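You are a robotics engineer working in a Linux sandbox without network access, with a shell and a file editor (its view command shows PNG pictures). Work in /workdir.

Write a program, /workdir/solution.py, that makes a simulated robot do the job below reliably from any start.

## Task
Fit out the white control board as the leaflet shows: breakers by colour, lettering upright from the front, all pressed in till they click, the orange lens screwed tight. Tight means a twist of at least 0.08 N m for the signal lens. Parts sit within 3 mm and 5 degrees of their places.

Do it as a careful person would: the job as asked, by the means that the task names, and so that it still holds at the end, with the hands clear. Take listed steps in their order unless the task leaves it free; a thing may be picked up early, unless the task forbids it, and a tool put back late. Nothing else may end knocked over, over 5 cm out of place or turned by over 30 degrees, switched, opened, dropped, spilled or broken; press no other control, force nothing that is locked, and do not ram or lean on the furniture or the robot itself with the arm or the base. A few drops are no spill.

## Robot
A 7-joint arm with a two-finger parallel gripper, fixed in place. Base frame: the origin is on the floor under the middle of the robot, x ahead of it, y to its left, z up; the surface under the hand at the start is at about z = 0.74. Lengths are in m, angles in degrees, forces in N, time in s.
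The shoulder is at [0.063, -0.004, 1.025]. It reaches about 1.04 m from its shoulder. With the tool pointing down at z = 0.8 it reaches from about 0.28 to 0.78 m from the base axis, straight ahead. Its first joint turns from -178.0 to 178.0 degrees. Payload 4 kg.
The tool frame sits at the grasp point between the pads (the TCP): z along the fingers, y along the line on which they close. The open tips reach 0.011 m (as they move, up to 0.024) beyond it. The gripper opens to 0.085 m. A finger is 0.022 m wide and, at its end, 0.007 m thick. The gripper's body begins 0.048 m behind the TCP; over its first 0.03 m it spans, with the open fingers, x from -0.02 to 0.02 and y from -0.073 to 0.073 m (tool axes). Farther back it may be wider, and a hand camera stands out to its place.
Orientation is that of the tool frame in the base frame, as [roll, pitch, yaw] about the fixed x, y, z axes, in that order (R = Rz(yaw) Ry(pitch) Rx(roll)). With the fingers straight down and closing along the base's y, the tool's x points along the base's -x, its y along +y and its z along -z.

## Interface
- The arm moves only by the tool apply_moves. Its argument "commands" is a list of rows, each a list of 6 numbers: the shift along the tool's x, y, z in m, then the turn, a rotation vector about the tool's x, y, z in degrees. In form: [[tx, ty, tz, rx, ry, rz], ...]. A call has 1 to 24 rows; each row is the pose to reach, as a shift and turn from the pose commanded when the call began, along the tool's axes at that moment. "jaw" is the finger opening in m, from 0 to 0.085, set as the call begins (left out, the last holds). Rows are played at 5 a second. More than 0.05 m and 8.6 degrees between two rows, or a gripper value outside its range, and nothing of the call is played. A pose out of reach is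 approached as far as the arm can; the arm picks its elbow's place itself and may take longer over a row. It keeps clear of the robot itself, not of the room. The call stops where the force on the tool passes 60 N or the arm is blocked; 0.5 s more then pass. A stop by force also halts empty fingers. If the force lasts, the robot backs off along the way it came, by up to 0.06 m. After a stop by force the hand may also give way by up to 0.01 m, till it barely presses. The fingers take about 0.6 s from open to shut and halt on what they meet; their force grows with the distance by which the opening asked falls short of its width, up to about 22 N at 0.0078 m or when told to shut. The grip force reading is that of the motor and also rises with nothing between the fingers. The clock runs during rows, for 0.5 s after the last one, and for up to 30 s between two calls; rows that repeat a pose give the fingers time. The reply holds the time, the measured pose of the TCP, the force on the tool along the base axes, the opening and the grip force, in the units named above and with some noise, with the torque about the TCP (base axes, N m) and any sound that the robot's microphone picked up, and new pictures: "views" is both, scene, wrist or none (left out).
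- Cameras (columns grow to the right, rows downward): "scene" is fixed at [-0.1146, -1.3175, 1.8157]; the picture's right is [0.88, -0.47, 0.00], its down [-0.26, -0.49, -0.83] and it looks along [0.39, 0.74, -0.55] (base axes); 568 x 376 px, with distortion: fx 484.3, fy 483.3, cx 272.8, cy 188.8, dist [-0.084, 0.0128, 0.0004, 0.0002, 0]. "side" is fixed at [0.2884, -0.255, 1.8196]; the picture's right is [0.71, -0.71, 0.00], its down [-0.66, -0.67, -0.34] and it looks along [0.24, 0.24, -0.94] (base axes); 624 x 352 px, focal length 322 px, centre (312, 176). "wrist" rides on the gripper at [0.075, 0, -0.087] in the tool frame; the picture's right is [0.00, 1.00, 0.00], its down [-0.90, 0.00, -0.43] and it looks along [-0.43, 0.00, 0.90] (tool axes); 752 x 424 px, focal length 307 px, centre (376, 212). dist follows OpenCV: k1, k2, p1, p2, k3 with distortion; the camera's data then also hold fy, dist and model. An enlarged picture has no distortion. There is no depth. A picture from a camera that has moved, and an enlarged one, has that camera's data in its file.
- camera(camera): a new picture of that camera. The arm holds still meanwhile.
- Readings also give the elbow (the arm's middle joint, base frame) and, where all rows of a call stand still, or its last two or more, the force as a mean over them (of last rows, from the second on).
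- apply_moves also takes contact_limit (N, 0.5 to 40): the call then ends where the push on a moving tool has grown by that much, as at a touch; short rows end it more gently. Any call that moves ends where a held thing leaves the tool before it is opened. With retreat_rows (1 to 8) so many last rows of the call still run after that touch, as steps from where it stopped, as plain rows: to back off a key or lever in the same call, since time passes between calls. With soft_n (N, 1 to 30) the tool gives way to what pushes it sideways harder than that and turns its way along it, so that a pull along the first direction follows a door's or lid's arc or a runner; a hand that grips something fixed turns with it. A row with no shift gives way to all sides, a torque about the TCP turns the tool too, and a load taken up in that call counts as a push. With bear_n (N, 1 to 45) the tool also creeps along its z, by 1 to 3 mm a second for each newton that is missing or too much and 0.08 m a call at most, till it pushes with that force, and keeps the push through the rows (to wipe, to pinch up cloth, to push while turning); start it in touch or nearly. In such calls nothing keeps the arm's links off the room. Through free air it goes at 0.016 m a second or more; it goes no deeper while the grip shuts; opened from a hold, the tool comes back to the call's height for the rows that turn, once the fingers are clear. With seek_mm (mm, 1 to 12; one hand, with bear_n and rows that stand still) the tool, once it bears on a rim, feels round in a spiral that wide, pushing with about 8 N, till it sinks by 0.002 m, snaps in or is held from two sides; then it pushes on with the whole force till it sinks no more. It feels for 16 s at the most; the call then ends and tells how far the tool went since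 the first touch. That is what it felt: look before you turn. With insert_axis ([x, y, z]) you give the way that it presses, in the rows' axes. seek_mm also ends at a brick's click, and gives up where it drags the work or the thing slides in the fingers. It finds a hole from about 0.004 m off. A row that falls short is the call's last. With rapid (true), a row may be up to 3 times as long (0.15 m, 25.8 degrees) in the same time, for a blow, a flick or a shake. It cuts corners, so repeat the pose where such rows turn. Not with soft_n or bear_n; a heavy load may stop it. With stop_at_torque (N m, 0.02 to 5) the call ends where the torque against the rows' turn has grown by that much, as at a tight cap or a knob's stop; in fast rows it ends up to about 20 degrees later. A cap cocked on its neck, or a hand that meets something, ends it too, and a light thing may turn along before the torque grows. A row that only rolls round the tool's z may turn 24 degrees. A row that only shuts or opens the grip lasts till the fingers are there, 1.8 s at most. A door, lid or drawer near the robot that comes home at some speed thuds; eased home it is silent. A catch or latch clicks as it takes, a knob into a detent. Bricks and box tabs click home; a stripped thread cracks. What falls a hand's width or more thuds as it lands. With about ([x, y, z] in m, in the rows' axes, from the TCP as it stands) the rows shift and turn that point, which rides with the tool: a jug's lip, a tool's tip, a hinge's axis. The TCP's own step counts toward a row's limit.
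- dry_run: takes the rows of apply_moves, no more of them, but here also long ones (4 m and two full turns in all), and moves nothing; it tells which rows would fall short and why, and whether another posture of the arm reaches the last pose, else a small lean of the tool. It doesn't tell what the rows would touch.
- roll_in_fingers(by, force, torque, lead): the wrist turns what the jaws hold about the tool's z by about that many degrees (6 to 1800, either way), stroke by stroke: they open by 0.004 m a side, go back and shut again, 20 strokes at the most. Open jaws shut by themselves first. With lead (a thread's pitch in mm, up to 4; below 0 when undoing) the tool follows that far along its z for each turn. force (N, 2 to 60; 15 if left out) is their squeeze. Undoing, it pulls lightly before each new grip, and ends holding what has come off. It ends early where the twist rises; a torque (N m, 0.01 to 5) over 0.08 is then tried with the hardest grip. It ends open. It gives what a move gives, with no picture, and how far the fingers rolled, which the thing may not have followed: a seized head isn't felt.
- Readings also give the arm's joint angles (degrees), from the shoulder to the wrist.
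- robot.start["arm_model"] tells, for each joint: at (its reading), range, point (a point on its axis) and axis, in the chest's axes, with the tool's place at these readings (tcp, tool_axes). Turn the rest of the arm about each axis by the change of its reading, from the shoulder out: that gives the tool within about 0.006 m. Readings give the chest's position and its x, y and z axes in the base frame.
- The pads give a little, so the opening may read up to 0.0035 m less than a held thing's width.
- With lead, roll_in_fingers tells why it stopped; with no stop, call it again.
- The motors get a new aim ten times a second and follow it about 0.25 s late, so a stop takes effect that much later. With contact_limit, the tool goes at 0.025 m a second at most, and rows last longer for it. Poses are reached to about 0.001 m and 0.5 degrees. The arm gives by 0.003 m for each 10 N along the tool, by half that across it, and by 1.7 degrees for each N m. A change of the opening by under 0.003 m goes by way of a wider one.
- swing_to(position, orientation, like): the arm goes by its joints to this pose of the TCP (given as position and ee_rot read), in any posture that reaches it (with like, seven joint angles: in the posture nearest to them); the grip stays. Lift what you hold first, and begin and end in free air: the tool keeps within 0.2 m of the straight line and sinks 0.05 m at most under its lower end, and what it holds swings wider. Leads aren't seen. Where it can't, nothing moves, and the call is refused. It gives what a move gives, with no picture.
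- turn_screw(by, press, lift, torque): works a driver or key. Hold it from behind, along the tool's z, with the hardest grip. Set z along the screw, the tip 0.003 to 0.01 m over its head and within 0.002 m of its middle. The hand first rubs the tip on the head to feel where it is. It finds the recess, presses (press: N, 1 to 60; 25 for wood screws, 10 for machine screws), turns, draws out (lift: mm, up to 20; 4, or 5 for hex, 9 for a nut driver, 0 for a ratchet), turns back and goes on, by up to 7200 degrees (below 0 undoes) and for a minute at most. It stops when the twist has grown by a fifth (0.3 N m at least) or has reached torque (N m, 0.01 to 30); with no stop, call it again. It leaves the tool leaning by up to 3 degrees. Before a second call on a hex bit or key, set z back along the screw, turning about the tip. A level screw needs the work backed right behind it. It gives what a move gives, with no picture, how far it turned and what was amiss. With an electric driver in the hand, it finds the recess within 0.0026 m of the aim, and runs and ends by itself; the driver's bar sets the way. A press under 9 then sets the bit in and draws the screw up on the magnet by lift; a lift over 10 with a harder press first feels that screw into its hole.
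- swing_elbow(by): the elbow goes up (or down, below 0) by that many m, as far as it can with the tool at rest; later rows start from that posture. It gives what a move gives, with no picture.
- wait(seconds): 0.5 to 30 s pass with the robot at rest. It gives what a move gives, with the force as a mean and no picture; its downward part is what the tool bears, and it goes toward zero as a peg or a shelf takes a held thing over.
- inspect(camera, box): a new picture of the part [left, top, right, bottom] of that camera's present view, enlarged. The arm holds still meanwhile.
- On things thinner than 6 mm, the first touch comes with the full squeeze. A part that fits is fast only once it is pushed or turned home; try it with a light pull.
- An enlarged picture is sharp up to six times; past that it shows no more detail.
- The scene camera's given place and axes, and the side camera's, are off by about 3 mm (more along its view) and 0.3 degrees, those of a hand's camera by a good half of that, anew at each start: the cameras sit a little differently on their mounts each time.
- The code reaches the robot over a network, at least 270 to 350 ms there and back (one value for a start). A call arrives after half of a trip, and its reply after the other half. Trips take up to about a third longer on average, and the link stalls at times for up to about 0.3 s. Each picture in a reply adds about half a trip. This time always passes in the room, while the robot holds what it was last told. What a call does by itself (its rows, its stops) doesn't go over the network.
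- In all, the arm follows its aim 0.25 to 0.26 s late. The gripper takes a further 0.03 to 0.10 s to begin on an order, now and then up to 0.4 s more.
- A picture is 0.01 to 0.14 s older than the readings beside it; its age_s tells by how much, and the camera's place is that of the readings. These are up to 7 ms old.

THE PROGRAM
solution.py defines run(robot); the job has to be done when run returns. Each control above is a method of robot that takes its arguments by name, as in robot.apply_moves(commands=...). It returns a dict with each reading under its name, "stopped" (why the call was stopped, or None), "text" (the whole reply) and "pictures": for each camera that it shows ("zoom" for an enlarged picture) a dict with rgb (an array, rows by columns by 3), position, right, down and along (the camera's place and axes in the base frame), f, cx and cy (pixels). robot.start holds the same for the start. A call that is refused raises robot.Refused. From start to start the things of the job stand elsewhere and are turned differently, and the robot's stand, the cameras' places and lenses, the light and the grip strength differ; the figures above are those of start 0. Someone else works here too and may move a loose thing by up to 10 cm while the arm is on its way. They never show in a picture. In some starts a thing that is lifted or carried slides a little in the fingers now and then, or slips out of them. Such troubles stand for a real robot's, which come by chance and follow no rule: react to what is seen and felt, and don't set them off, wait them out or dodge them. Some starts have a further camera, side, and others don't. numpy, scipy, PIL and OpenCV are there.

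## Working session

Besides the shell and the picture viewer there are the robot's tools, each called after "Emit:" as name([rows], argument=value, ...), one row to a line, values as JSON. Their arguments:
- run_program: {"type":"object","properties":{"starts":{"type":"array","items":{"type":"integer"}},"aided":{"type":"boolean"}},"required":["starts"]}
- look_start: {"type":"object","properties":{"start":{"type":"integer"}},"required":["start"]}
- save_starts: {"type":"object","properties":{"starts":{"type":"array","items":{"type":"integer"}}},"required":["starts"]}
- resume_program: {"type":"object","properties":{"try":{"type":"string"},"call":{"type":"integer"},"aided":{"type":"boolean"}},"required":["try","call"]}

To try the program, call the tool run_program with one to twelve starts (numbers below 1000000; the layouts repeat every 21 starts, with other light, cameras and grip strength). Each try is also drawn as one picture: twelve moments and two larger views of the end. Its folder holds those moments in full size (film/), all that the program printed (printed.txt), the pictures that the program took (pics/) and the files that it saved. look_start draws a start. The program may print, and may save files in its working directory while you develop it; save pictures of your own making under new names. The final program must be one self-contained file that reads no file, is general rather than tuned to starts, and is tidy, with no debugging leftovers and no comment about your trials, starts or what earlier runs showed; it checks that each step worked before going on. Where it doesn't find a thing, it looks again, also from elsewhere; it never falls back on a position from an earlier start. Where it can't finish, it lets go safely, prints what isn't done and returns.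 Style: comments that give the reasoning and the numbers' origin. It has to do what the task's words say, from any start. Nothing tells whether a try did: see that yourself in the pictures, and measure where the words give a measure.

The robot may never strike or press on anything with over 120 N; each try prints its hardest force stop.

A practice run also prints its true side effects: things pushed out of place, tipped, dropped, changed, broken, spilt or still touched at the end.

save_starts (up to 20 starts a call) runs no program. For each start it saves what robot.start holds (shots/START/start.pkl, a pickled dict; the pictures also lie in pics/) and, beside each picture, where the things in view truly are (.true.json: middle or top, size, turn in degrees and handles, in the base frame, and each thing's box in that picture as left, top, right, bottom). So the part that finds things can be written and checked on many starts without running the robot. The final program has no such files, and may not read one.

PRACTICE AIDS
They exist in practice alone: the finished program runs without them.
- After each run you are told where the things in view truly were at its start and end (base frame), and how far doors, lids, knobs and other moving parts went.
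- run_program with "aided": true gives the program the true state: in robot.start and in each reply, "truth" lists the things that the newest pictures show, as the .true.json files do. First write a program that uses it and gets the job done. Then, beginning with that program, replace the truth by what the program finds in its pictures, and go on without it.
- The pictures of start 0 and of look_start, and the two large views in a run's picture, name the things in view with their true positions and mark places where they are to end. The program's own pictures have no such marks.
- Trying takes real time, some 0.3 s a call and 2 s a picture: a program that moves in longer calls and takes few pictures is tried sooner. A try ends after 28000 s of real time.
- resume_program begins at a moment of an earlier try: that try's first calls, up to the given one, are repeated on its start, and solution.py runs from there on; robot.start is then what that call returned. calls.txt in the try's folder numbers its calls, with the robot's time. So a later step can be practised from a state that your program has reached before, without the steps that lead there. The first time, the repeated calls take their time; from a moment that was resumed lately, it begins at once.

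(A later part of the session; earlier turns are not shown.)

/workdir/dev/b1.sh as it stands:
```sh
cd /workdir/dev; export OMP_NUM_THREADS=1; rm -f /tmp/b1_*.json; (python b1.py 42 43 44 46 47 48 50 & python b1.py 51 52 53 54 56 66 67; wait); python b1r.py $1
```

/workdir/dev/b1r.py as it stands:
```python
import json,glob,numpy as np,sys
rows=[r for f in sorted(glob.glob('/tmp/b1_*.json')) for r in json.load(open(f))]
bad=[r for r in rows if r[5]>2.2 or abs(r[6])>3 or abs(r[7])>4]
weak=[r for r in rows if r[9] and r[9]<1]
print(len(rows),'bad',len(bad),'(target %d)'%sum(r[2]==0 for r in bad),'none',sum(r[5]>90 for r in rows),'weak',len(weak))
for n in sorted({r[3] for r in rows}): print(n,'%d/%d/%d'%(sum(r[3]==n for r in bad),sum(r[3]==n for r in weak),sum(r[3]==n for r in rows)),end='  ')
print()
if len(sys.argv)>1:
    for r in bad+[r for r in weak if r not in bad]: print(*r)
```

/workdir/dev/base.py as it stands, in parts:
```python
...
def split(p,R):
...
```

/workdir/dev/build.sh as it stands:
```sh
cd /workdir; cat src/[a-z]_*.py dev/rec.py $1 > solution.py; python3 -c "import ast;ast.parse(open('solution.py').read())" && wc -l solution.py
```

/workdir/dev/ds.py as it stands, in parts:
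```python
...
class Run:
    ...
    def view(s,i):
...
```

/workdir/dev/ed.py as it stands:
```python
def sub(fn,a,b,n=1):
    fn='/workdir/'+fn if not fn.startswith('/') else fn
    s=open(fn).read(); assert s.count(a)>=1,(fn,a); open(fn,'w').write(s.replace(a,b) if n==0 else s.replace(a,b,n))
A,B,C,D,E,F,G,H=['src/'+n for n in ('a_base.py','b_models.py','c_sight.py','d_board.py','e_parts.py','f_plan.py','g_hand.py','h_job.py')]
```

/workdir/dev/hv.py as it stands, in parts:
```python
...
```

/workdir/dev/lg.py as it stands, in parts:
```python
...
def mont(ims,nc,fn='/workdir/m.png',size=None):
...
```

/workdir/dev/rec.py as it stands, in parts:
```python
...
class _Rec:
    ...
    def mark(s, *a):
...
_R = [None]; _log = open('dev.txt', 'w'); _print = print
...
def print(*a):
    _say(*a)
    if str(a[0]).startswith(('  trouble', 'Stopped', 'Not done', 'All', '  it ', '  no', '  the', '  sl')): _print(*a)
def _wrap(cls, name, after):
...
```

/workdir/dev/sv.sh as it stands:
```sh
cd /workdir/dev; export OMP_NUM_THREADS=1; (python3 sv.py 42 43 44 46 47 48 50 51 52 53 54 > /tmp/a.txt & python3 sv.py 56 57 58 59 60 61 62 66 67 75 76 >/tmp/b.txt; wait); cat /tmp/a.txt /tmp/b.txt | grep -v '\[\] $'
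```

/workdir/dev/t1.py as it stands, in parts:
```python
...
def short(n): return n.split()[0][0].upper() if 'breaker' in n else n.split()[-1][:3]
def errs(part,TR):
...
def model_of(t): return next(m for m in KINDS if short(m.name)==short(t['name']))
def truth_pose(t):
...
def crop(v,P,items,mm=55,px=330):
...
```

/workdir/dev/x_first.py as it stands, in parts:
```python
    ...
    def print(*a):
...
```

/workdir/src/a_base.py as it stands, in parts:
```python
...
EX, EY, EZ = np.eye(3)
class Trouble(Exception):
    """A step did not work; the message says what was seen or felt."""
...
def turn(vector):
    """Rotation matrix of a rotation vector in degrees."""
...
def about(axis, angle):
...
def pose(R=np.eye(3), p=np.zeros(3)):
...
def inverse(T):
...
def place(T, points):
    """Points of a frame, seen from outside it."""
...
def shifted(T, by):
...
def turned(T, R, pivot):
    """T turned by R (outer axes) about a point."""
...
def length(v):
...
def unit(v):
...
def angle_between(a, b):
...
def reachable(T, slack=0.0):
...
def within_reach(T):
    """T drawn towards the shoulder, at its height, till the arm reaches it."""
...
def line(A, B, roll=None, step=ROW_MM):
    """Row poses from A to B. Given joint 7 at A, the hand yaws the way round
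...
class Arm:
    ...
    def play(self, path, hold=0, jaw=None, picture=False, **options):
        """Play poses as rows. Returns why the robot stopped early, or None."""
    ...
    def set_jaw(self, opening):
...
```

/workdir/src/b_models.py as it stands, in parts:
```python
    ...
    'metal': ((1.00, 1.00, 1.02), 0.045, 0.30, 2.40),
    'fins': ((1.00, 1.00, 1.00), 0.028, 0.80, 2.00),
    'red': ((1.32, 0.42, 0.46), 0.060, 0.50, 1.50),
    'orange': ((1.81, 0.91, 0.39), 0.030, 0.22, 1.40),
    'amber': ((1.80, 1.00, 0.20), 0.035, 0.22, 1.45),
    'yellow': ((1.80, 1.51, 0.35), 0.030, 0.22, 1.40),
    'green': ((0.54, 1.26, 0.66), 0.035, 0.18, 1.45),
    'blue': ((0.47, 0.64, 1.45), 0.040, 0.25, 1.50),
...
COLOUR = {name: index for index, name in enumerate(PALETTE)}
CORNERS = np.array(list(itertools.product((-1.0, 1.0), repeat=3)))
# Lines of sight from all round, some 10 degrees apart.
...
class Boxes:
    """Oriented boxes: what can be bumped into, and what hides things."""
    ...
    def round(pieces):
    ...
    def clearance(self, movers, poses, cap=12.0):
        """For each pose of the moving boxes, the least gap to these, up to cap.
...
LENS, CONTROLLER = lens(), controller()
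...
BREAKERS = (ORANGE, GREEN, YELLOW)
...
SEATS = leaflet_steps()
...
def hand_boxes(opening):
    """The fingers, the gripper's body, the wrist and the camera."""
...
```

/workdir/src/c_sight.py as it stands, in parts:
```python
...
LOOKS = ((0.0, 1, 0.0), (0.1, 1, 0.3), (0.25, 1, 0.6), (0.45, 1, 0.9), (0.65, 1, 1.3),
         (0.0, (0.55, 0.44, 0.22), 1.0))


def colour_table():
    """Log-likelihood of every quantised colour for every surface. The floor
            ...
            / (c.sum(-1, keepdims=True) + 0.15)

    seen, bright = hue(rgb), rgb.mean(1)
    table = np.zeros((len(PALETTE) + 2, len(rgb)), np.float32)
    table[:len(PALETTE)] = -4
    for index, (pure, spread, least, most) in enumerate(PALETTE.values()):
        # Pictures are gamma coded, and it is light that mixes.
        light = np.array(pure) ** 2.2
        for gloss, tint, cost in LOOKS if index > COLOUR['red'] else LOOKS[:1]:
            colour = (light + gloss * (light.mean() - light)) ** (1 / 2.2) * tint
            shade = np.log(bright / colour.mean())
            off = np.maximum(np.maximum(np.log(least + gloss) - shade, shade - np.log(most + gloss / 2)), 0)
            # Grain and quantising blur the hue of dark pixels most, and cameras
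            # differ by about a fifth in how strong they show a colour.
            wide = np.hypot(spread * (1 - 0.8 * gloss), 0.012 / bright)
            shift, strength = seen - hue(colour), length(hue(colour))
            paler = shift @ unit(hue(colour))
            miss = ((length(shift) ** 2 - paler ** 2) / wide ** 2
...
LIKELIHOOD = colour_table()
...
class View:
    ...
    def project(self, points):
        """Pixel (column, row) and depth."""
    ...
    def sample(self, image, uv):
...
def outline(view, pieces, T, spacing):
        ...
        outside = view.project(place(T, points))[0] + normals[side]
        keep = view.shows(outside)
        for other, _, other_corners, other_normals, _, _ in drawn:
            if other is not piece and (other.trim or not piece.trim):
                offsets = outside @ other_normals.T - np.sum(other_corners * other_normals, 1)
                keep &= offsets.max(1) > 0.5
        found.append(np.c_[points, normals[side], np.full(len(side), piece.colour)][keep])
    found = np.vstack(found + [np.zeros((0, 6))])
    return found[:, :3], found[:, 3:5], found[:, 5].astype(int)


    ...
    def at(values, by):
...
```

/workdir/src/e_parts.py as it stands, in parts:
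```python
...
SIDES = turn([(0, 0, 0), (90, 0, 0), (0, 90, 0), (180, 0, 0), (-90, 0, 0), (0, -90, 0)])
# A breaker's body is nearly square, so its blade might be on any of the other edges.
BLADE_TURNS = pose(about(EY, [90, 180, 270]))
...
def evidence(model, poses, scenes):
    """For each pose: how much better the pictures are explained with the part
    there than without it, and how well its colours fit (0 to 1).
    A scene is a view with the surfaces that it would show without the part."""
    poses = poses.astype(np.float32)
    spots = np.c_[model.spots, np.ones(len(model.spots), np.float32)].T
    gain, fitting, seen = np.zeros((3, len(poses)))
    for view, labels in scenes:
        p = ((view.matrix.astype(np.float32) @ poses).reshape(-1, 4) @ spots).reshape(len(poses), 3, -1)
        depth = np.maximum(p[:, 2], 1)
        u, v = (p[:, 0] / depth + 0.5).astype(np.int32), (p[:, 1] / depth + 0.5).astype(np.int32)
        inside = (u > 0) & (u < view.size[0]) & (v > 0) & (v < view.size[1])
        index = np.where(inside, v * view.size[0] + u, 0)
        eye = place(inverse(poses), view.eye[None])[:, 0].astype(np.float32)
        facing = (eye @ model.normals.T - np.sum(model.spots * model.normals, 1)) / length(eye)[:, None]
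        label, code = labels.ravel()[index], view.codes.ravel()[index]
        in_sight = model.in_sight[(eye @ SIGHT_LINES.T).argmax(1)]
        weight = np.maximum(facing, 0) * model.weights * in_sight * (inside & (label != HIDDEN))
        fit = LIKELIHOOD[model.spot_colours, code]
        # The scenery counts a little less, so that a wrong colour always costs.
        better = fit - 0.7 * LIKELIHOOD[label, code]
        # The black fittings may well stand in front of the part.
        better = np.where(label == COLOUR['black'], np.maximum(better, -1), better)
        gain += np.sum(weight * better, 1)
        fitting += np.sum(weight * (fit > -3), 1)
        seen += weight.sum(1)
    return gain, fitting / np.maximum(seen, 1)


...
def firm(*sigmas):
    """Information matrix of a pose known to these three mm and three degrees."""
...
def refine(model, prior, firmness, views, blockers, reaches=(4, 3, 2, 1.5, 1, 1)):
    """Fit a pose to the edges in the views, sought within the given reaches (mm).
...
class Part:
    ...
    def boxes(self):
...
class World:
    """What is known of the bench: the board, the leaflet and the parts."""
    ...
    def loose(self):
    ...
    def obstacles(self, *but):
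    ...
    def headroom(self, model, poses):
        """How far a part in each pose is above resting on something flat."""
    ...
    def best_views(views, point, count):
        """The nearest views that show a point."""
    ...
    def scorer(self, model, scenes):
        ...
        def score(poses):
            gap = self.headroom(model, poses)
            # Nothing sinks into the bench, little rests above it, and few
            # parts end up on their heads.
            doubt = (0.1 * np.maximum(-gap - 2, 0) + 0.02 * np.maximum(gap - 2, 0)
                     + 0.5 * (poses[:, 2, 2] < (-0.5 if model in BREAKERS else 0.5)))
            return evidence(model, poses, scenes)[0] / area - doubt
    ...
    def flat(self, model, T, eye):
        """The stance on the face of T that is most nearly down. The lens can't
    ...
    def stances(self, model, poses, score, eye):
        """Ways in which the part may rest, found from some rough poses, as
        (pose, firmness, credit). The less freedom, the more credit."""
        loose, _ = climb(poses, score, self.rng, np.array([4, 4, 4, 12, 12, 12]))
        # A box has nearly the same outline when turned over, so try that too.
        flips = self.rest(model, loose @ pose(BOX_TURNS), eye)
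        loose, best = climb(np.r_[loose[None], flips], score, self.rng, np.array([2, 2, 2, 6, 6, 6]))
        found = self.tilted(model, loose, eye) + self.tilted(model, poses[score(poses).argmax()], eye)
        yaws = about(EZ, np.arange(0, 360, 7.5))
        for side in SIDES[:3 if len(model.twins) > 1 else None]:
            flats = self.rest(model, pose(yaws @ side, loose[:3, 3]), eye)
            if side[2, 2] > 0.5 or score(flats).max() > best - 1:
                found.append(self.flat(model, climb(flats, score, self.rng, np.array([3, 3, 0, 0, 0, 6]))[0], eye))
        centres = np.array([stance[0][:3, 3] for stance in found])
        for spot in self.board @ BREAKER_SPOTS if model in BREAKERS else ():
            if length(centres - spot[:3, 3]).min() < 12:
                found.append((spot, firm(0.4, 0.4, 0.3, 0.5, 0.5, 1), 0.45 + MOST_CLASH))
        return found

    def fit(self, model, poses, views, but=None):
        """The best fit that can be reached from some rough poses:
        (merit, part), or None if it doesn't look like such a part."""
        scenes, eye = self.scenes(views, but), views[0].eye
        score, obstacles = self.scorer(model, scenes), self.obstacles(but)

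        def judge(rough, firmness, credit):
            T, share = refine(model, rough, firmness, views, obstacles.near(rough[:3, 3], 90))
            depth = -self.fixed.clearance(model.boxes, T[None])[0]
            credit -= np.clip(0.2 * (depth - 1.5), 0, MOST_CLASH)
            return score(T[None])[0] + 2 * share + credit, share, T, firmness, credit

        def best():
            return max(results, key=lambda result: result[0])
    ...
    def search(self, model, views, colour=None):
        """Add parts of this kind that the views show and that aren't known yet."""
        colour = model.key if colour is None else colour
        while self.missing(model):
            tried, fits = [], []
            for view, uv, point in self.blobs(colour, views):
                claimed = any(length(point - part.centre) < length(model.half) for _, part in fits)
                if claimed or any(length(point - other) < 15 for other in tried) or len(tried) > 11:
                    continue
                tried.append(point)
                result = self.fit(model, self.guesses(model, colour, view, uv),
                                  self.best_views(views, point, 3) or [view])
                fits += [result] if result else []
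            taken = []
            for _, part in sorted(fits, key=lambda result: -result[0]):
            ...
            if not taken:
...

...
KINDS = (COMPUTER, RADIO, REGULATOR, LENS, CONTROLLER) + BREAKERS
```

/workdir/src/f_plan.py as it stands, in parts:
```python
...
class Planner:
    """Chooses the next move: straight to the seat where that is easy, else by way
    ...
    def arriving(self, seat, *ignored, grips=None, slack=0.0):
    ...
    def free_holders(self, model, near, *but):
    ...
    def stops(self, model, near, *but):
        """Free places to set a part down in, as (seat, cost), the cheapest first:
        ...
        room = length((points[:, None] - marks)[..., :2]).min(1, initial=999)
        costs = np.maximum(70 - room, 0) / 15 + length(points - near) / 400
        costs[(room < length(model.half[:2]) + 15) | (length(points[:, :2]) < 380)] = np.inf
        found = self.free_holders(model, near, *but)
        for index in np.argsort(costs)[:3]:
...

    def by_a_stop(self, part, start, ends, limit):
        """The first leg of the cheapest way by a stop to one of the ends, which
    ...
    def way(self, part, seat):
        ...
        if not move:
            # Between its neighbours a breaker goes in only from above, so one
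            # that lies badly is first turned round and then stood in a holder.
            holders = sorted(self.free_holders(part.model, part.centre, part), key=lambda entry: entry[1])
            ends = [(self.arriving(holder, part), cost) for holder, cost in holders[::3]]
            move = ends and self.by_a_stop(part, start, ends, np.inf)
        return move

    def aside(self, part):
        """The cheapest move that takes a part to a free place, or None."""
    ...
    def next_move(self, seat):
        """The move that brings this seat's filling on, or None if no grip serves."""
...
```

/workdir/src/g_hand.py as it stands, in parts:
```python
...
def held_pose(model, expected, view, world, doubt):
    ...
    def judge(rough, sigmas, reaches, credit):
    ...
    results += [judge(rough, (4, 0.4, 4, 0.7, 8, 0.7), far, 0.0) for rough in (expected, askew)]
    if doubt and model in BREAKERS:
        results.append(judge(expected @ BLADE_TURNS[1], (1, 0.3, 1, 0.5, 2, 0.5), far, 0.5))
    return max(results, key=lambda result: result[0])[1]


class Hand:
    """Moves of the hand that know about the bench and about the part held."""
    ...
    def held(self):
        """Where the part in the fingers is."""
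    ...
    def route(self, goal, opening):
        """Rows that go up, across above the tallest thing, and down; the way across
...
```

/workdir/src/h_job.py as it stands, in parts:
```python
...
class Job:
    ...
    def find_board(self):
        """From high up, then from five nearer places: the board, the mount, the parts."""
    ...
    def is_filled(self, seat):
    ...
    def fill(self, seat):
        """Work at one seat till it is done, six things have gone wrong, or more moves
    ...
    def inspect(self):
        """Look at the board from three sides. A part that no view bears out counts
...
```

```bash
cd /workdir/dev; cat > l2.py <<'E'
from ds import *
R=Run('69'); V=[R.view(c) for c in (95,102,105,111,118,128)]
c=R.board[:3,3]+[10.1,-209.5,8.6]; best=None
for yaw in range(0,360,30):
    T,sh=refine(LENS,pose(about(EZ,yaw)@about(EX,94),c),firm(2,2,1,5,5,15),V,Boxes())
    if best is None or sh>best[0]: best=(sh,T)
sh,T=best; print(sh,T[:3,3]-c,angle_between(T[:3,2],EZ))
# silhouette radius by height, from all views
for v in V[:5]:
    out=[]
    e=place(inverse(T),v.eye[None])[0]; side=unit(np.cross(e,EZ))
    if abs(unit(e)[2])>0.3: continue
    for z in (-17,-14,-10,-7,-5,-2,2,6,9,11,13,15,17):
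        rr=np.arange(4,20,.05); w=[]
        for sg in (1,-1):
            pr=v.sample(v.image,v.project(place(T,sg*rr[:,None]*side+z*EZ))[0][None])[0]
            a=(pr[:,0]-pr[:,2])/pr.sum(1); th=(a[:20].mean()+a[-20:].mean())/2
            w.append(rr[np.nonzero(a>th)[0][-1]])
        out.append(round(np.mean(w),1))
    print(v.call,round(unit(e)[2],2),*out)
mont([crop(v,c,[(LENS.pieces,T)],28,380) for v in V],3)
E
python l2.py
```

```text
0.8385416666666666 [ 0.22  1.03 -0.55] 89.56010598436022
95 0.09 16.6 16.7 16.9 16.9 17.0 15.4 15.1 14.8 14.6 14.1 12.8 11.1 9.5
102 0.3 16.8 17.0 17.1 16.5 17.1 18.1 15.2 15.2 14.6 13.6 12.4 10.8 8.8
105 0.21 16.1 16.3 16.3 16.4 16.2 15.3 14.7 14.7 14.7 14.2 12.5 11.1 9.5
111 0.23 15.9 16.1 16.1 16.1 16.0 15.0 14.8 14.8 14.7 13.7 12.2 10.5 8.7
118 0.08 16.5 16.8 16.9 16.9 17.0 15.2 14.8 14.7 14.5 14.3 12.3 10.8 11.6
```

View /workdir/m.png

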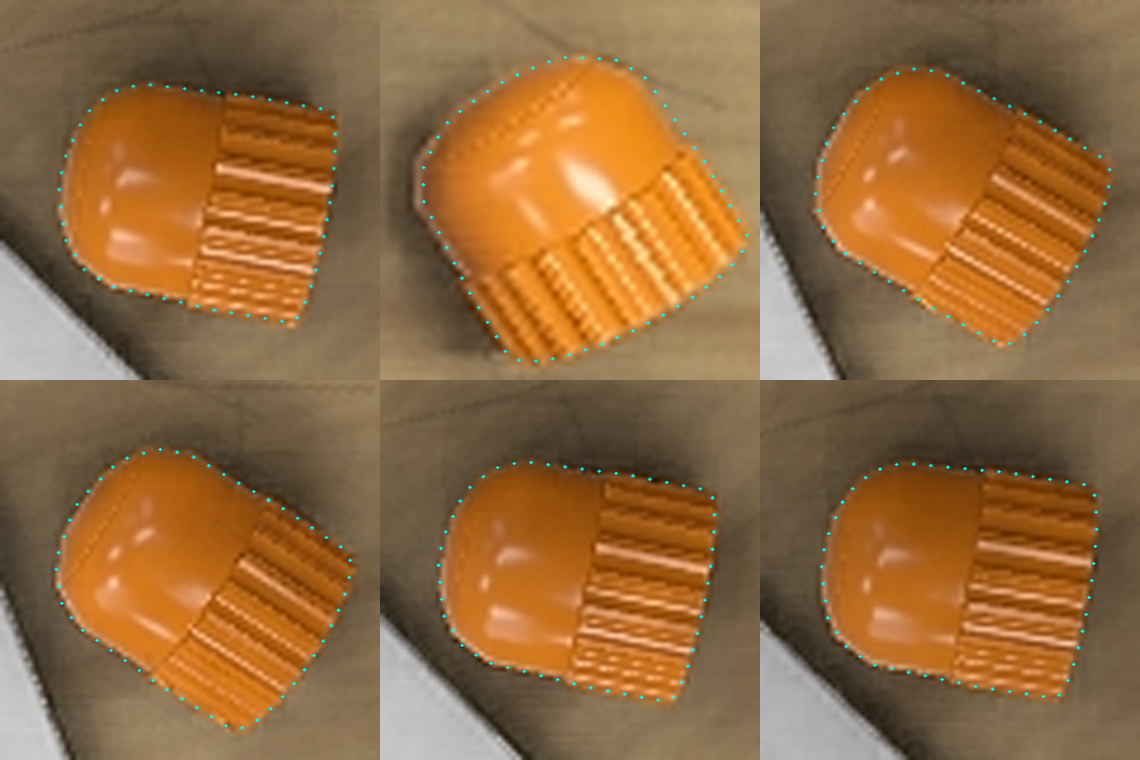

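```bash
cd /workdir; cp -r src dev/src_v16; cd dev; cat > b3.py <<'E'
"""replay of look_round after each drop: usage b3.py rundir..."""
from ds import *
import re,json
def events(name):
    d='/workdir/runs/'+name; last=None; out=[]
    for l in open(d+'/dev.txt'):
        c=int(l[1:].split()[0]); m=re.search(r'\] ([a-z ]+) for the ',l)
        if m: last=m.group(1)
        if 'DEV drop' in l or 'held thing left' in l: out.append((c,last))
    return out
def key(t): return (t['name'],)+tuple(np.round(np.array(t['centre'])*1e3).astype(int))
def isp(t): return any(short(m.name)==short(t['name']) for m in KINDS)
def cases(name):
    R=Run(name)
    for c,nm in events(name):
        model=next(m for m in KINDS if m.name==nm)
        before=[t for i in R.pics if i<=c for t in R.C[i][2].get('truth',[]) if isp(t) and model_of(t) is model]
        idx=[i for i in R.pics if i>c and R.C[i][2]['opening']>0.083][:4]
        V=[R.view(i) for i in idx]; TR={key(t):t for v in V for t in v.truth if isp(t)}
        TR=list({(t['name'],)+tuple(np.round(np.array(t['centre'])*100)):t for t in TR.values()}.values())
        new=[t for t in TR if model_of(t) is model and all(length(np.array(t['centre'])-b['centre'])>0.003 for b in before)]
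        if len(new)!=1: continue
        t=new[0]; W=World(R.board,R.leaf)
        for o in TR:
            if o is t: continue
            m=model_of(o)
            if o['tilt']==0: W.parts.append(Part(m,truth_pose(o),[]))
            else:
                cc=np.array(o['centre'])*1e3; rng=np.random.default_rng(1)
                Q=about(EZ,rng.uniform(0,360,600))@about(EX,np.full(600,o['tilt']))@about(EZ,rng.uniform(0,360,600))
                vs=W.best_views(V,cc,2); r=vs and W.fit(m,pose(Q,cc-Q@np.array([0,0,(m.top+m.foot)/2])),vs)
                if r: W.parts.append(r[1])
        yield R,c,model,t,W,V
if __name__=='__main__':
  for name in sys.argv[1:]:
    for R,c,model,t,W,V in cases(name):
        n=len(W.parts); W.missing=lambda m:int(m is model and len(W.parts)==n); log=[]; f=W.fit
        def fit(*a,**k):
            r=f(*a,**k)
            if r: log.append((round(r[0],1),int(length(errs(r[1],[t])[1])),round(W.last[1],2)))
            return r
        W.fit=fit; t0=time.time()
        for k in range(2,len(V)+1):
            W.search(model,V[:k][-3:])
            if k>2 and model.pieces[0].colour!=model.key: W.search(model,V[:k][-3:],model.pieces[0].colour)
            if len(W.parts)>n: break
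        s='NONE'
        if len(W.parts)>n:
            _,e,dy,dt=errs(W.parts[-1],[t]); s='e%.1f y%.0f t%.0f v%d %s'%(length(e),dy,dt,len(W.parts[-1].views),'BAD'*int(length(e)>4 or abs(dt)>10 or abs(dy)>8))
        print(name[-2:],c,short(model.name),'tilt',t['tilt'],s,'k%d %.0fs'%(k,time.time()-t0),[tuple(float(x) for x in l) for l in log][:5],flush=True)
E
cat > b3.sh <<'E'
cd /workdir/dev; export OMP_NUM_THREADS=1; L=($(cd ../runs; ls -d $@)); n=$(( (${#L[@]}+1)/2 )); (python b3.py ${L[@]:0:n} >/tmp/a.txt 2>&1 & python b3.py ${L[@]:n} >/tmp/b.txt 2>&1; wait); cat /tmp/a.txt /tmp/b.txt > /tmp/b3.txt; wc -l < /tmp/b3.txt; grep -E "${P:-BAD|NONE|Error}" /tmp/b3.txt | cut -c1-150
E
time P=. bash b3.sh '019_*'
```

```text
12
68 28 com tilt 0 e0.8 y-0 t2 v2  k2 2s [(2.7, 0.0, 0.65)]
68 253 O tilt 73 NONE k4 1s []
68 283 O tilt 90 e299.6 y0 t-0 v1 BAD k2 1s [(2.1, 0.0, 0.53), (2.7, 299.0, 0.91)]
68 384 G tilt 90 e0.4 y0 t-0 v1  k3 1s [(2.9, 0.0, 0.9)]
68 452 G tilt 120 e0.6 y0 t-17 v1 BAD k2 1s [(3.7, 1.0, 0.69), (4.2, 0.0, 0.78)]
68 609 reg tilt 90 e0.5 y0 t0 v1  k2 0s [(2.1, 0.0, 0.91)]
69 87 len tilt 94 NONE k4 1s []
70 71 len tilt 94 NONE k4 2s []
70 175 con tilt 0 e1.1 y-0 t5 v2  k2 1s [(3.0, 1.0, 0.72), (3.0, 1.0, 0.71)]
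70 276 G tilt 180 e2.4 y0 t-175 v1 BAD k2 0s [(2.0, 2.0, 0.78)]
71 54 rad tilt 0 e1.3 y-0 t7 v2  k2 5s [(3.4, 1.0, 0.71), (1.1, 247.0, 0.52), (2.7, 2.0, 0.45), (3.4, 1.0, 0.73), (0.8, 292.0, 0.44)]
71 92 len tilt 94 NONE k4 1s []
real	0m18.389s
user	0m32.801s
sys	0m0.683s
```

```bash
cd /workdir/dev; python - <<'E'
from ed import *
sub(B,"""    'fins': ((1.00, 1.00, 1.00), 0.028, 0.80, 2.00),
    'red': ((1.32, 0.42, 0.46), 0.060, 0.50, 1.50),
""","""    'fins': ((1.00, 1.00, 1.00), 0.028, 0.80, 2.00),
    'red': ((1.32, 0.42, 0.46), 0.060, 0.50, 1.50),
    'shaded white': ((0.76, 0.72, 0.67), 0.030, 0.60, 2.60),
    'shaded fins': ((0.60, 0.58, 0.56), 0.030, 0.70, 3.00),
    'shaded red': ((0.56, 0.17, 0.17), 0.060, 0.60, 3.50),
""")
sub(B,"""CORNERS = np""","""# Ports, fins and dots face up as a rule; on a part that has fallen over they are in shade.
IN_SHADE = np.array([COLOUR.get('shaded ' + name, index) for name, index in COLOUR.items()])
CORNERS = np""")
sub(C,"""         (0.0, (0.55, 0.44, 0.22), 1.0))
""","""         (0.0, (0.55, 0.44, 0.22), 1.0))
# Where black plastic mirrors the ceiling lamps, it is nearly as light as the table.
BLACK_LOOKS = ((0.0, 1, 0.0), (0.0, 1.4, 1.0))
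""")
sub(C,"""        for gloss, tint, cost in LOOKS if index > COLOUR['red'] else LOOKS[:1]:
""","""        looks = LOOKS if index >= COLOUR['orange'] else BLACK_LOOKS if index == COLOUR['black'] else LOOKS[:1]
        for gloss, tint, cost in looks:
""")
sub(C,"""    return found[:, :3], found[:, 3:5], found[:, 5].astype(int)
""","""    colours = found[:, 5].astype(int)
    return found[:, :3], found[:, 3:5], colours if T[2, 2] > 0.6 else IN_SHADE[colours]
""")
sub(E,"""    gain, fitting, seen = np.zeros((3, len(poses)))
""","""    gain, fitting, seen = np.zeros((3, len(poses)))
    colours = np.where(poses[:, 2, 2:3] > 0.6, model.spot_colours, IN_SHADE[model.spot_colours])
""")
sub(E,"fit = LIKELIHOOD[model.spot_colours, code]","fit = LIKELIHOOD[colours, code]")
sub(E,"""        for side in SIDES[:3 if len(model.twins) > 1 else None]:
""","""        for side in SIDES[:1 if model.is_round else 4 if len(model.twins) > 1 else None]:
""")
sub(E,"""        centres = np.array(""","""        if model.is_round:
            # Only its outline tells which way a lying lens points.
            found += [self.flat(model, T, eye) for T in pose(yaws[::4] @ SIDES[1], loose[:3, 3])]
        centres = np.array(""")
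sub(E,"""                     + 0.5 * (poses[:, 2, 2] < (-0.5 if model in BREAKERS else 0.5)))""",
"""                     + 0.4 * (poses[:, 2, 2] < (-0.5 if model in BREAKERS or model.is_round else 0.5)))""")
sub(E,"""            depth = -self.fixed.clearance(model.boxes, T[None])[0]
""","""            depth = -solid.clearance(model.boxes, T[None])[0]
""")
sub(E,"""        score, obstacles = self.scorer(model, scenes), self.obstacles(but)
""","""        score, obstacles, solid = self.scorer(model, scenes), self.obstacles(but), self.obstacles(*self.loose())
""")
E
P=. bash b3.sh '019_*'; bash b1.sh; bash sv.sh
```

```text
12
68 28 com tilt 0 e0.9 y0 t1 v2  k2 2s [(3.0, 0.0, 0.8)]
68 253 O tilt 73 NONE k4 1s []
68 283 O tilt 90 e299.5 y0 t-0 v1 BAD k2 1s [(1.9, 0.0, 0.49), (2.6, 299.0, 0.89), (1.2, 72.0, 0.51)]
68 384 G tilt 90 e0.4 y0 t-0 v1  k3 1s [(2.9, 0.0, 0.9)]
68 452 G tilt 120 e1.2 y0 t-2 v2  k2 1s [(3.7, 1.0, 0.67)]
68 609 reg tilt 90 e0.5 y0 t0 v1  k2 0s [(2.1, 0.0, 0.91)]
69 87 len tilt 94 e1.1 y0 t-4 v2  k2 0s [(4.1, 1.0, 0.86)]
70 71 len tilt 94 e0.7 y0 t-4 v1  k2 1s [(3.8, 0.0, 0.91)]
70 175 con tilt 0 e1.0 y-0 t5 v2  k2 1s [(3.1, 0.0, 0.74), (3.0, 0.0, 0.7), (-0.3, 153.0, 0.41)]
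70 276 G tilt 180 e0.9 y0 t-0 v1  k2 0s [(2.3, 0.0, 0.82)]
71 54 rad tilt 0 e1.3 y-0 t7 v2  k2 4s [(3.4, 1.0, 0.72), (3.5, 1.0, 0.72), (0.3, 83.0, 0.48), (1.1, 247.0, 0.52), (3.2, 0.0, 0.79)]
71 92 len tilt 94 e0.8 y0 t-4 v1  k2 0s [(3.4, 0.0, 0.93)]
481 bad 29 (target 22) none 3 weak 0
G 5/0/102  O 11/0/99  Y 0/0/115  com 4/0/18  con 8/0/92  len 0/0/21  rad 1/0/17  reg 0/0/17  
48 16 23s [] O(t14) e5 y2 t-11 | G(t53) e1 y0 t10
57 16 23s [] G(t14) e6 y-4 t-14
66 16 19s [] com(t7) e5 y-0 t5 | O(t13) e6 y1 t-1 | G(t53) e3 y0 t-15
```

```bash
cd /workdir; diff -r src dev/src_v16 | grep -c '^[<>]'; cd dev; python b1r.py v | grep -E "^[0-9]+ [0-9]+ [01] (com|con|rad)" | cut -c1-120
```

```text
27
47 36 0 rad 8 6.0 0.5 -8.0 [4.26, 0.46, 0.98, 0.25] None
48 257 1 con 0 2.4 0.2 0.0 [2.85, 0.7, 0.94, 0.25] 2.32
54 210 0 con 0 5.1 1.5 9.2 [2.45, 0.59, 0.97, 0.0] 2.29
54 236 0 con 0 1.8 -0.6 4.7 [2.46, 0.64, 0.97, 0.0] 2.1
54 272 0 con 0 2.2 0.3 6.3 [2.46, 0.6, 0.95, -0.0] 2.22
54 303 0 con 0 5.6 1.7 9.8 [2.46, 0.59, 0.95, 0.0] 2.16
54 331 0 con 0 1.9 -0.6 5.1 [2.41, 0.59, 0.95, 0.0] 2.21
54 456 0 con 0 1.8 -0.4 5.0 [2.63, 0.76, 0.98, 0.0] 2.16
54 458 1 con 0 171.5 99.0 99.0 [1.98, 0.39, 0.85, 0.25] 1.53
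56 9 0 com 14 171.5 99.0 99.0 [2.26, 0.36, 0.94, 0.25] None
56 18 0 com 15 4.1 -1.1 -14.9 [3.26, 0.51, 0.96, 0.25] None
56 19 0 com 15 171.5 99.0 99.0 [2.83, 0.36, 0.95, 0.25] None
66 10 0 com 7 2.6 0.0 1.8 [2.25, 0.77, 0.96, -0.36] None
```

```bash
cd /workdir/dev; cat > t15.py <<'E'
"""planner: every model in every side, at random places; simulate the moves till seated"""
from ds import *
from collections import Counter
res=Counter()
for s in sys.argv[1:]:
    R=Run(s); rng=np.random.default_rng(int(s))
    for k in (0,1,2,3,7,8,15):
        seat=SEATS[k]; m=seat.model
        for si,side in enumerate(SIDES[:4] if len(m.twins)>1 else SIDES):
            if (si==0) or (m.is_round and si==2) : continue
            W=World(R.board,R.leaf)
            for q in SEATS[:k]:
                p=Part(q.model,R.board@q.pose,[]); p.seat=q; W.parts.append(p)
            while True:
                xy=rng.uniform([-260,-380],[150,380]); T=R.board@pose(about(EZ,rng.uniform(0,360))@side,[*xy,50])
                T=shifted(T,-W.headroom(m,T)*EZ)
                if W.obstacles().clearance(m.boxes,shifted(T,2.5*EZ)[None])[0]>1: break
            part=Part(m,T,[]); W.parts.append(part); P=Planner(W); t0=time.time(); log=[]
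            for n in range(5):
                mv=P.next_move(seat)
                if not mv: log.append('NONE'); break
                log.append('%s/t%.0f/c%.0f'%(mv.seat.kind,angle_between(mv.seat.pose[:3,2],EZ),mv.own_cost))
                part.pose=R.board@mv.seat.pose; part.stops+=1
                if mv.seat is seat: break
            ok=bool(mv) and mv.seat is seat
            res[(short(m.name),si,len(log) if ok else 'X')]+=1
            if not ok or time.time()-t0>25: print(s,short(m.name),si,xy.round(),'d%.0f'%length(T[:2,3]),log,'%.0fs'%(time.time()-t0),flush=True)
print(sorted(res.items(),key=str))
E
export OMP_NUM_THREADS=1; time (python t15.py 42 43 44 >/tmp/a.txt & python t15.py 46 47 48 >/tmp/b.txt; wait); cat /tmp/a.txt /tmp/b.txt | sed "s/[(),']//g" | cut -c1-900
```

```text
42 com 1 [  26. -308.] d675 [NONE] 5s
43 com 1 [   7. -347.] d789 [NONE] 5s
43 com 2 [-146. -168.] d574 [NONE] 8s
43 com 4 [ 149. -354.] d918 [NONE] 0s
43 reg 3 [-89. -65.] d601 [NONE] 7s
43 reg 4 [ -19. -324.] d755 [NONE] 7s
43 reg 5 [-226.   30.] d454 [NONE] 7s
43 con 3 [ 120. -209.] d838 [NONE] 4s
43 Y 3 [124. 350.] d862 [NONE] 9s
[O 1 1 3 O 2 2 3 O 3 2 3 Y 1 2 1 Y 1 3 2 Y 2 3 3 Y 3 X 1 Y 3 3 2 com 1 X 2 com 1 2 1 com 2 X 1 com 2 2 2 com 3 2 3 com 4 X 1 com 4 2 2 com 5 1 1 com 5 2 2 con 1 2 3 con 2 2 3 con 3 X 1 con 3 2 2 len 1 2 3 len 3 2 3 rad 1 2 3 rad 2 1 2 rad 2 2 1 rad 3 2 2 rad 3 3 1 rad 4 2 3 rad 5 1 2 rad 5 2 1 reg 1 2 3 reg 2 1 2 reg 2 2 1 reg 3 X 1 reg 3 2 2 reg 4 X 1 reg 4 2 2 reg 5 X 1 reg 5 1 1 reg 5 2 1]
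46 com 4 [ 47. 289.] d658 [NONE] 5s
46 Y 3 [-77.  30.] d507 [NONE] 8s
47 com 1 [ 44. 193.] d632 [NONE] 5s
[O 1 1 1 O 1 2 2 O 2 2 3 O 3 2 1 O 3 3 2 Y 1 2 2 Y 1 3 1 Y 2 3 3 Y 3 X 1 Y 3 3 2 com 1 X 1 com 1 2 2 com 2 1 2 com 2 2 1 com 3 2 3 com 4 X 1 com 4 2 2 com 5 1 3 con 1 2 3 con 2 2 3 con 3 2 3 len 1 1 1 len 1 2 2 len 3 2 3 rad 1 2 3 rad 2 1 2 rad 2 2 1 rad 3 2 3 rad 4 2 3 rad 5 1 2 rad 5 2 1 reg 1 2 3 reg 2 1 3 reg 3 2 2 reg 3 3 1 reg 4 2 1 reg 4 3 2 reg 5 1 1 reg 5 2 2]
real	4m56.464s
user	9m12.397s
sys	0m1.138s
```

```bash
cd /workdir/dev; python - <<'E'
from ed import *
sub(F,"""            # Between its neighbours a breaker goes in only from above, so one
            # that lies badly is first turned round and then stood in a holder.
            holders = sorted(self.free_holders(part.model, part.centre, part), key=lambda entry: entry[1])
            ends = [(self.arriving(holder, part), cost) for holder, cost in holders[::3]]
            move = ends and self.by_a_stop(part, start, ends, np.inf)
        return move
""","""            # A part that lies very badly needs two stops, the second of them upright.
            # Failing that too, any free place offers more grips than this one.
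            kind = 'holder' if part.model in BREAKERS else 'bench'
            uprights = [(stop, cost) for stop, cost in self.stops(part.model, part.centre, part)
                        if stop.kind == kind and stop.pose[2, 2] > 0.5]
            ends = [(self.arriving(stop, part), cost) for stop, cost in uprights[:12:2]]
            move = (ends and self.by_a_stop(part, start, ends, np.inf)) or self.aside(part)
        return move
""")
sub(E,"""                fits += [result] if result else []
""","""                # True parts reach 2 and more; shadows and fittings stay near 1.
                fits += [result] if result and result[0] > 1.3 else []
""")
sub(G,"""    if doubt and model in BREAKERS:
        results.append(judge(expected @ BLADE_TURNS[1], (1, 0.3, 1, 0.5, 2, 0.5), far, 0.5))
""","""    if doubt and model in BREAKERS:
        results.append(judge(expected @ BLADE_TURNS[1], (1, 0.3, 1, 0.5, 2, 0.5), far, 0.5))
    elif model not in BREAKERS and not model.is_round:
        # A box that was picked from its blank side may be the other way round.
        results += [judge(rough, (1, 0.3, 1, 0.5, 2, 0.5), far, 0.0) for rough in expected @ HALF_TURNS]
""")
sub(E,"""# A breaker's body is nearly""","""HALF_TURNS = pose(turn(180 * np.eye(3)))
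# A breaker's body is nearly""")
E
cat >> rec.py <<'E'
_look_round = Job.look_round
def _look_round2(j, near=None, everywhere=False):
    w = j.world
    _R[0].mark('world', [(KINDS.index(p.model), p.pose, SEATS.index(p.seat) if p.seat else -1) for p in w.parts], near, everywhere)
    _look_round(j, near, everywhere)
Job.look_round = _look_round2
E
cat > x_tumble.py <<'E'
_rng = [None]; _travel = Hand.travel; _fresh = [False]; _dropped = set(); _seat = [None]
_wrap(Hand, 'pick', lambda h, r, m: _fresh.__setitem__(0, True))
_fill = Job.fill
def _fill2(j, seat):
    _seat[0] = seat
    if SEATS.index(seat) in _WANT: _fill(j, seat); _print('  the seat', SEATS.index(seat), 'OK' if j.is_filled(seat) else 'FAILED') if not j.is_filled(seat) else None
Job.fill = _fill2
def _work(j):
    j.find_board()
    for seat in SEATS: j.fill(seat)
    j.inspect()
    for seat in SEATS:
        if SEATS.index(seat) not in _WANT:
            p = Part(seat.model, np.eye(4), []); p.seat = seat; j.world.parts.append(p)
Job.work = _work
def _travel2(h, goal, jaw=None, picture=False):
    g = _rng[0] = _rng[0] or np.random.default_rng(int(abs(h.world.board[0, 3] * 1e6)))
    fresh, _fresh[0] = _fresh[0], False
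    if h.part and fresh and _seat[0] not in _dropped and SEATS.index(_seat[0]) in _DROP:
        _dropped.add(_seat[0])
        path = h.route(within_reach(goal), 0)
        if len(path) > 4:
            k = int(g.integers(2, len(path) - 1))
            h.arm.play(path[:k], hold=1)
            for _ in range(50):
                T = within_reach(turned(shifted(h.arm.aim, 15 * EZ), about(about(EZ, g.uniform(0, 360)) @ EX, g.uniform(10, 55)), h.arm.aim[:3, 3]))
                load = hand_boxes(h.width + 8) + h.part.model.boxes.at(inverse(h.grip))
                way = line(h.arm.aim, T)
                if reachable(way).all() and h.world.obstacles().clearance(load, way).min() > 5:
                    h.arm.play(way, hold=1); break
            h.arm.set_jaw(h.width + 8); h.arm.play([h.arm.aim], hold=2)
            h.arm.set_jaw(h.width - 12)
            raise Trouble('DEV drop %s at %s' % (h.part.model.name, (h.held()[:3, 3] - h.world.board[:3, 3]).round()))
    return _travel(h, goal, jaw, picture)
Hand.travel = _travel2
_WANT = _DROP = range(8)
E
python - <<'E'
s=open('/workdir/dev/rec.py').read()
s=s.replace("if str(a[0]).startswith(('  trouble', 'Stopped', 'Not done', 'All', '  it ', '  no', '  the', '  sl')): _print(*a)","if str(a[0]).startswith(('  trouble', 'Stopped', 'Not done', 'All', '  no', '  sl')) and 'DEV' not in str(a): _print(' '.join(map(str, a))[:90])")
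open('/workdir/dev/rec.py','w').write(s)
E
export OMP_NUM_THREADS=1; time (python t15.py 42 43 >/tmp/a.txt & python t15.py 46 47 >/tmp/b.txt; wait); cat /tmp/a.txt /tmp/b.txt | sed "s/[(),']//g" | grep -v '^\[' | cut -c1-200; bash build.sh dev/x_tumble.py
```

```text
43 com 4 [ 149. -354.] d918 [NONE] 0s
43 Y 3 [124. 350.] d862 [bench/t180/c3 bench/t180/c2 bench/t180/c2 bench/t180/c2 bench/t180/c2] 27s
2420 solution.py
real	4m14.208s
user	7m16.254s
sys	0m0.773s
```

```bash
cd /workdir/dev; python - <<'E'
from ed import *
sub(F,"""        costs = np.maximum(70 - room, 0) / 15 + length(points - near) / 400
        costs[(room < length(model.half[:2]) + 15) | (length(points[:, :2]) < 380)] = np.inf
""","""        # The hand can lean furthest to all sides 400 to 650 mm from the robot.
        radius = length(points[:, :2])
        costs = np.maximum(70 - room, 0) / 15 + length(points - near) / 400 + np.maximum(radius - 650, 0) / 100
        costs[(room < length(model.half[:2]) + 15) | (radius < 380)] = np.inf
""")
E
bash build.sh dev/x_tumble.py
```

```text
2422 solution.py
```

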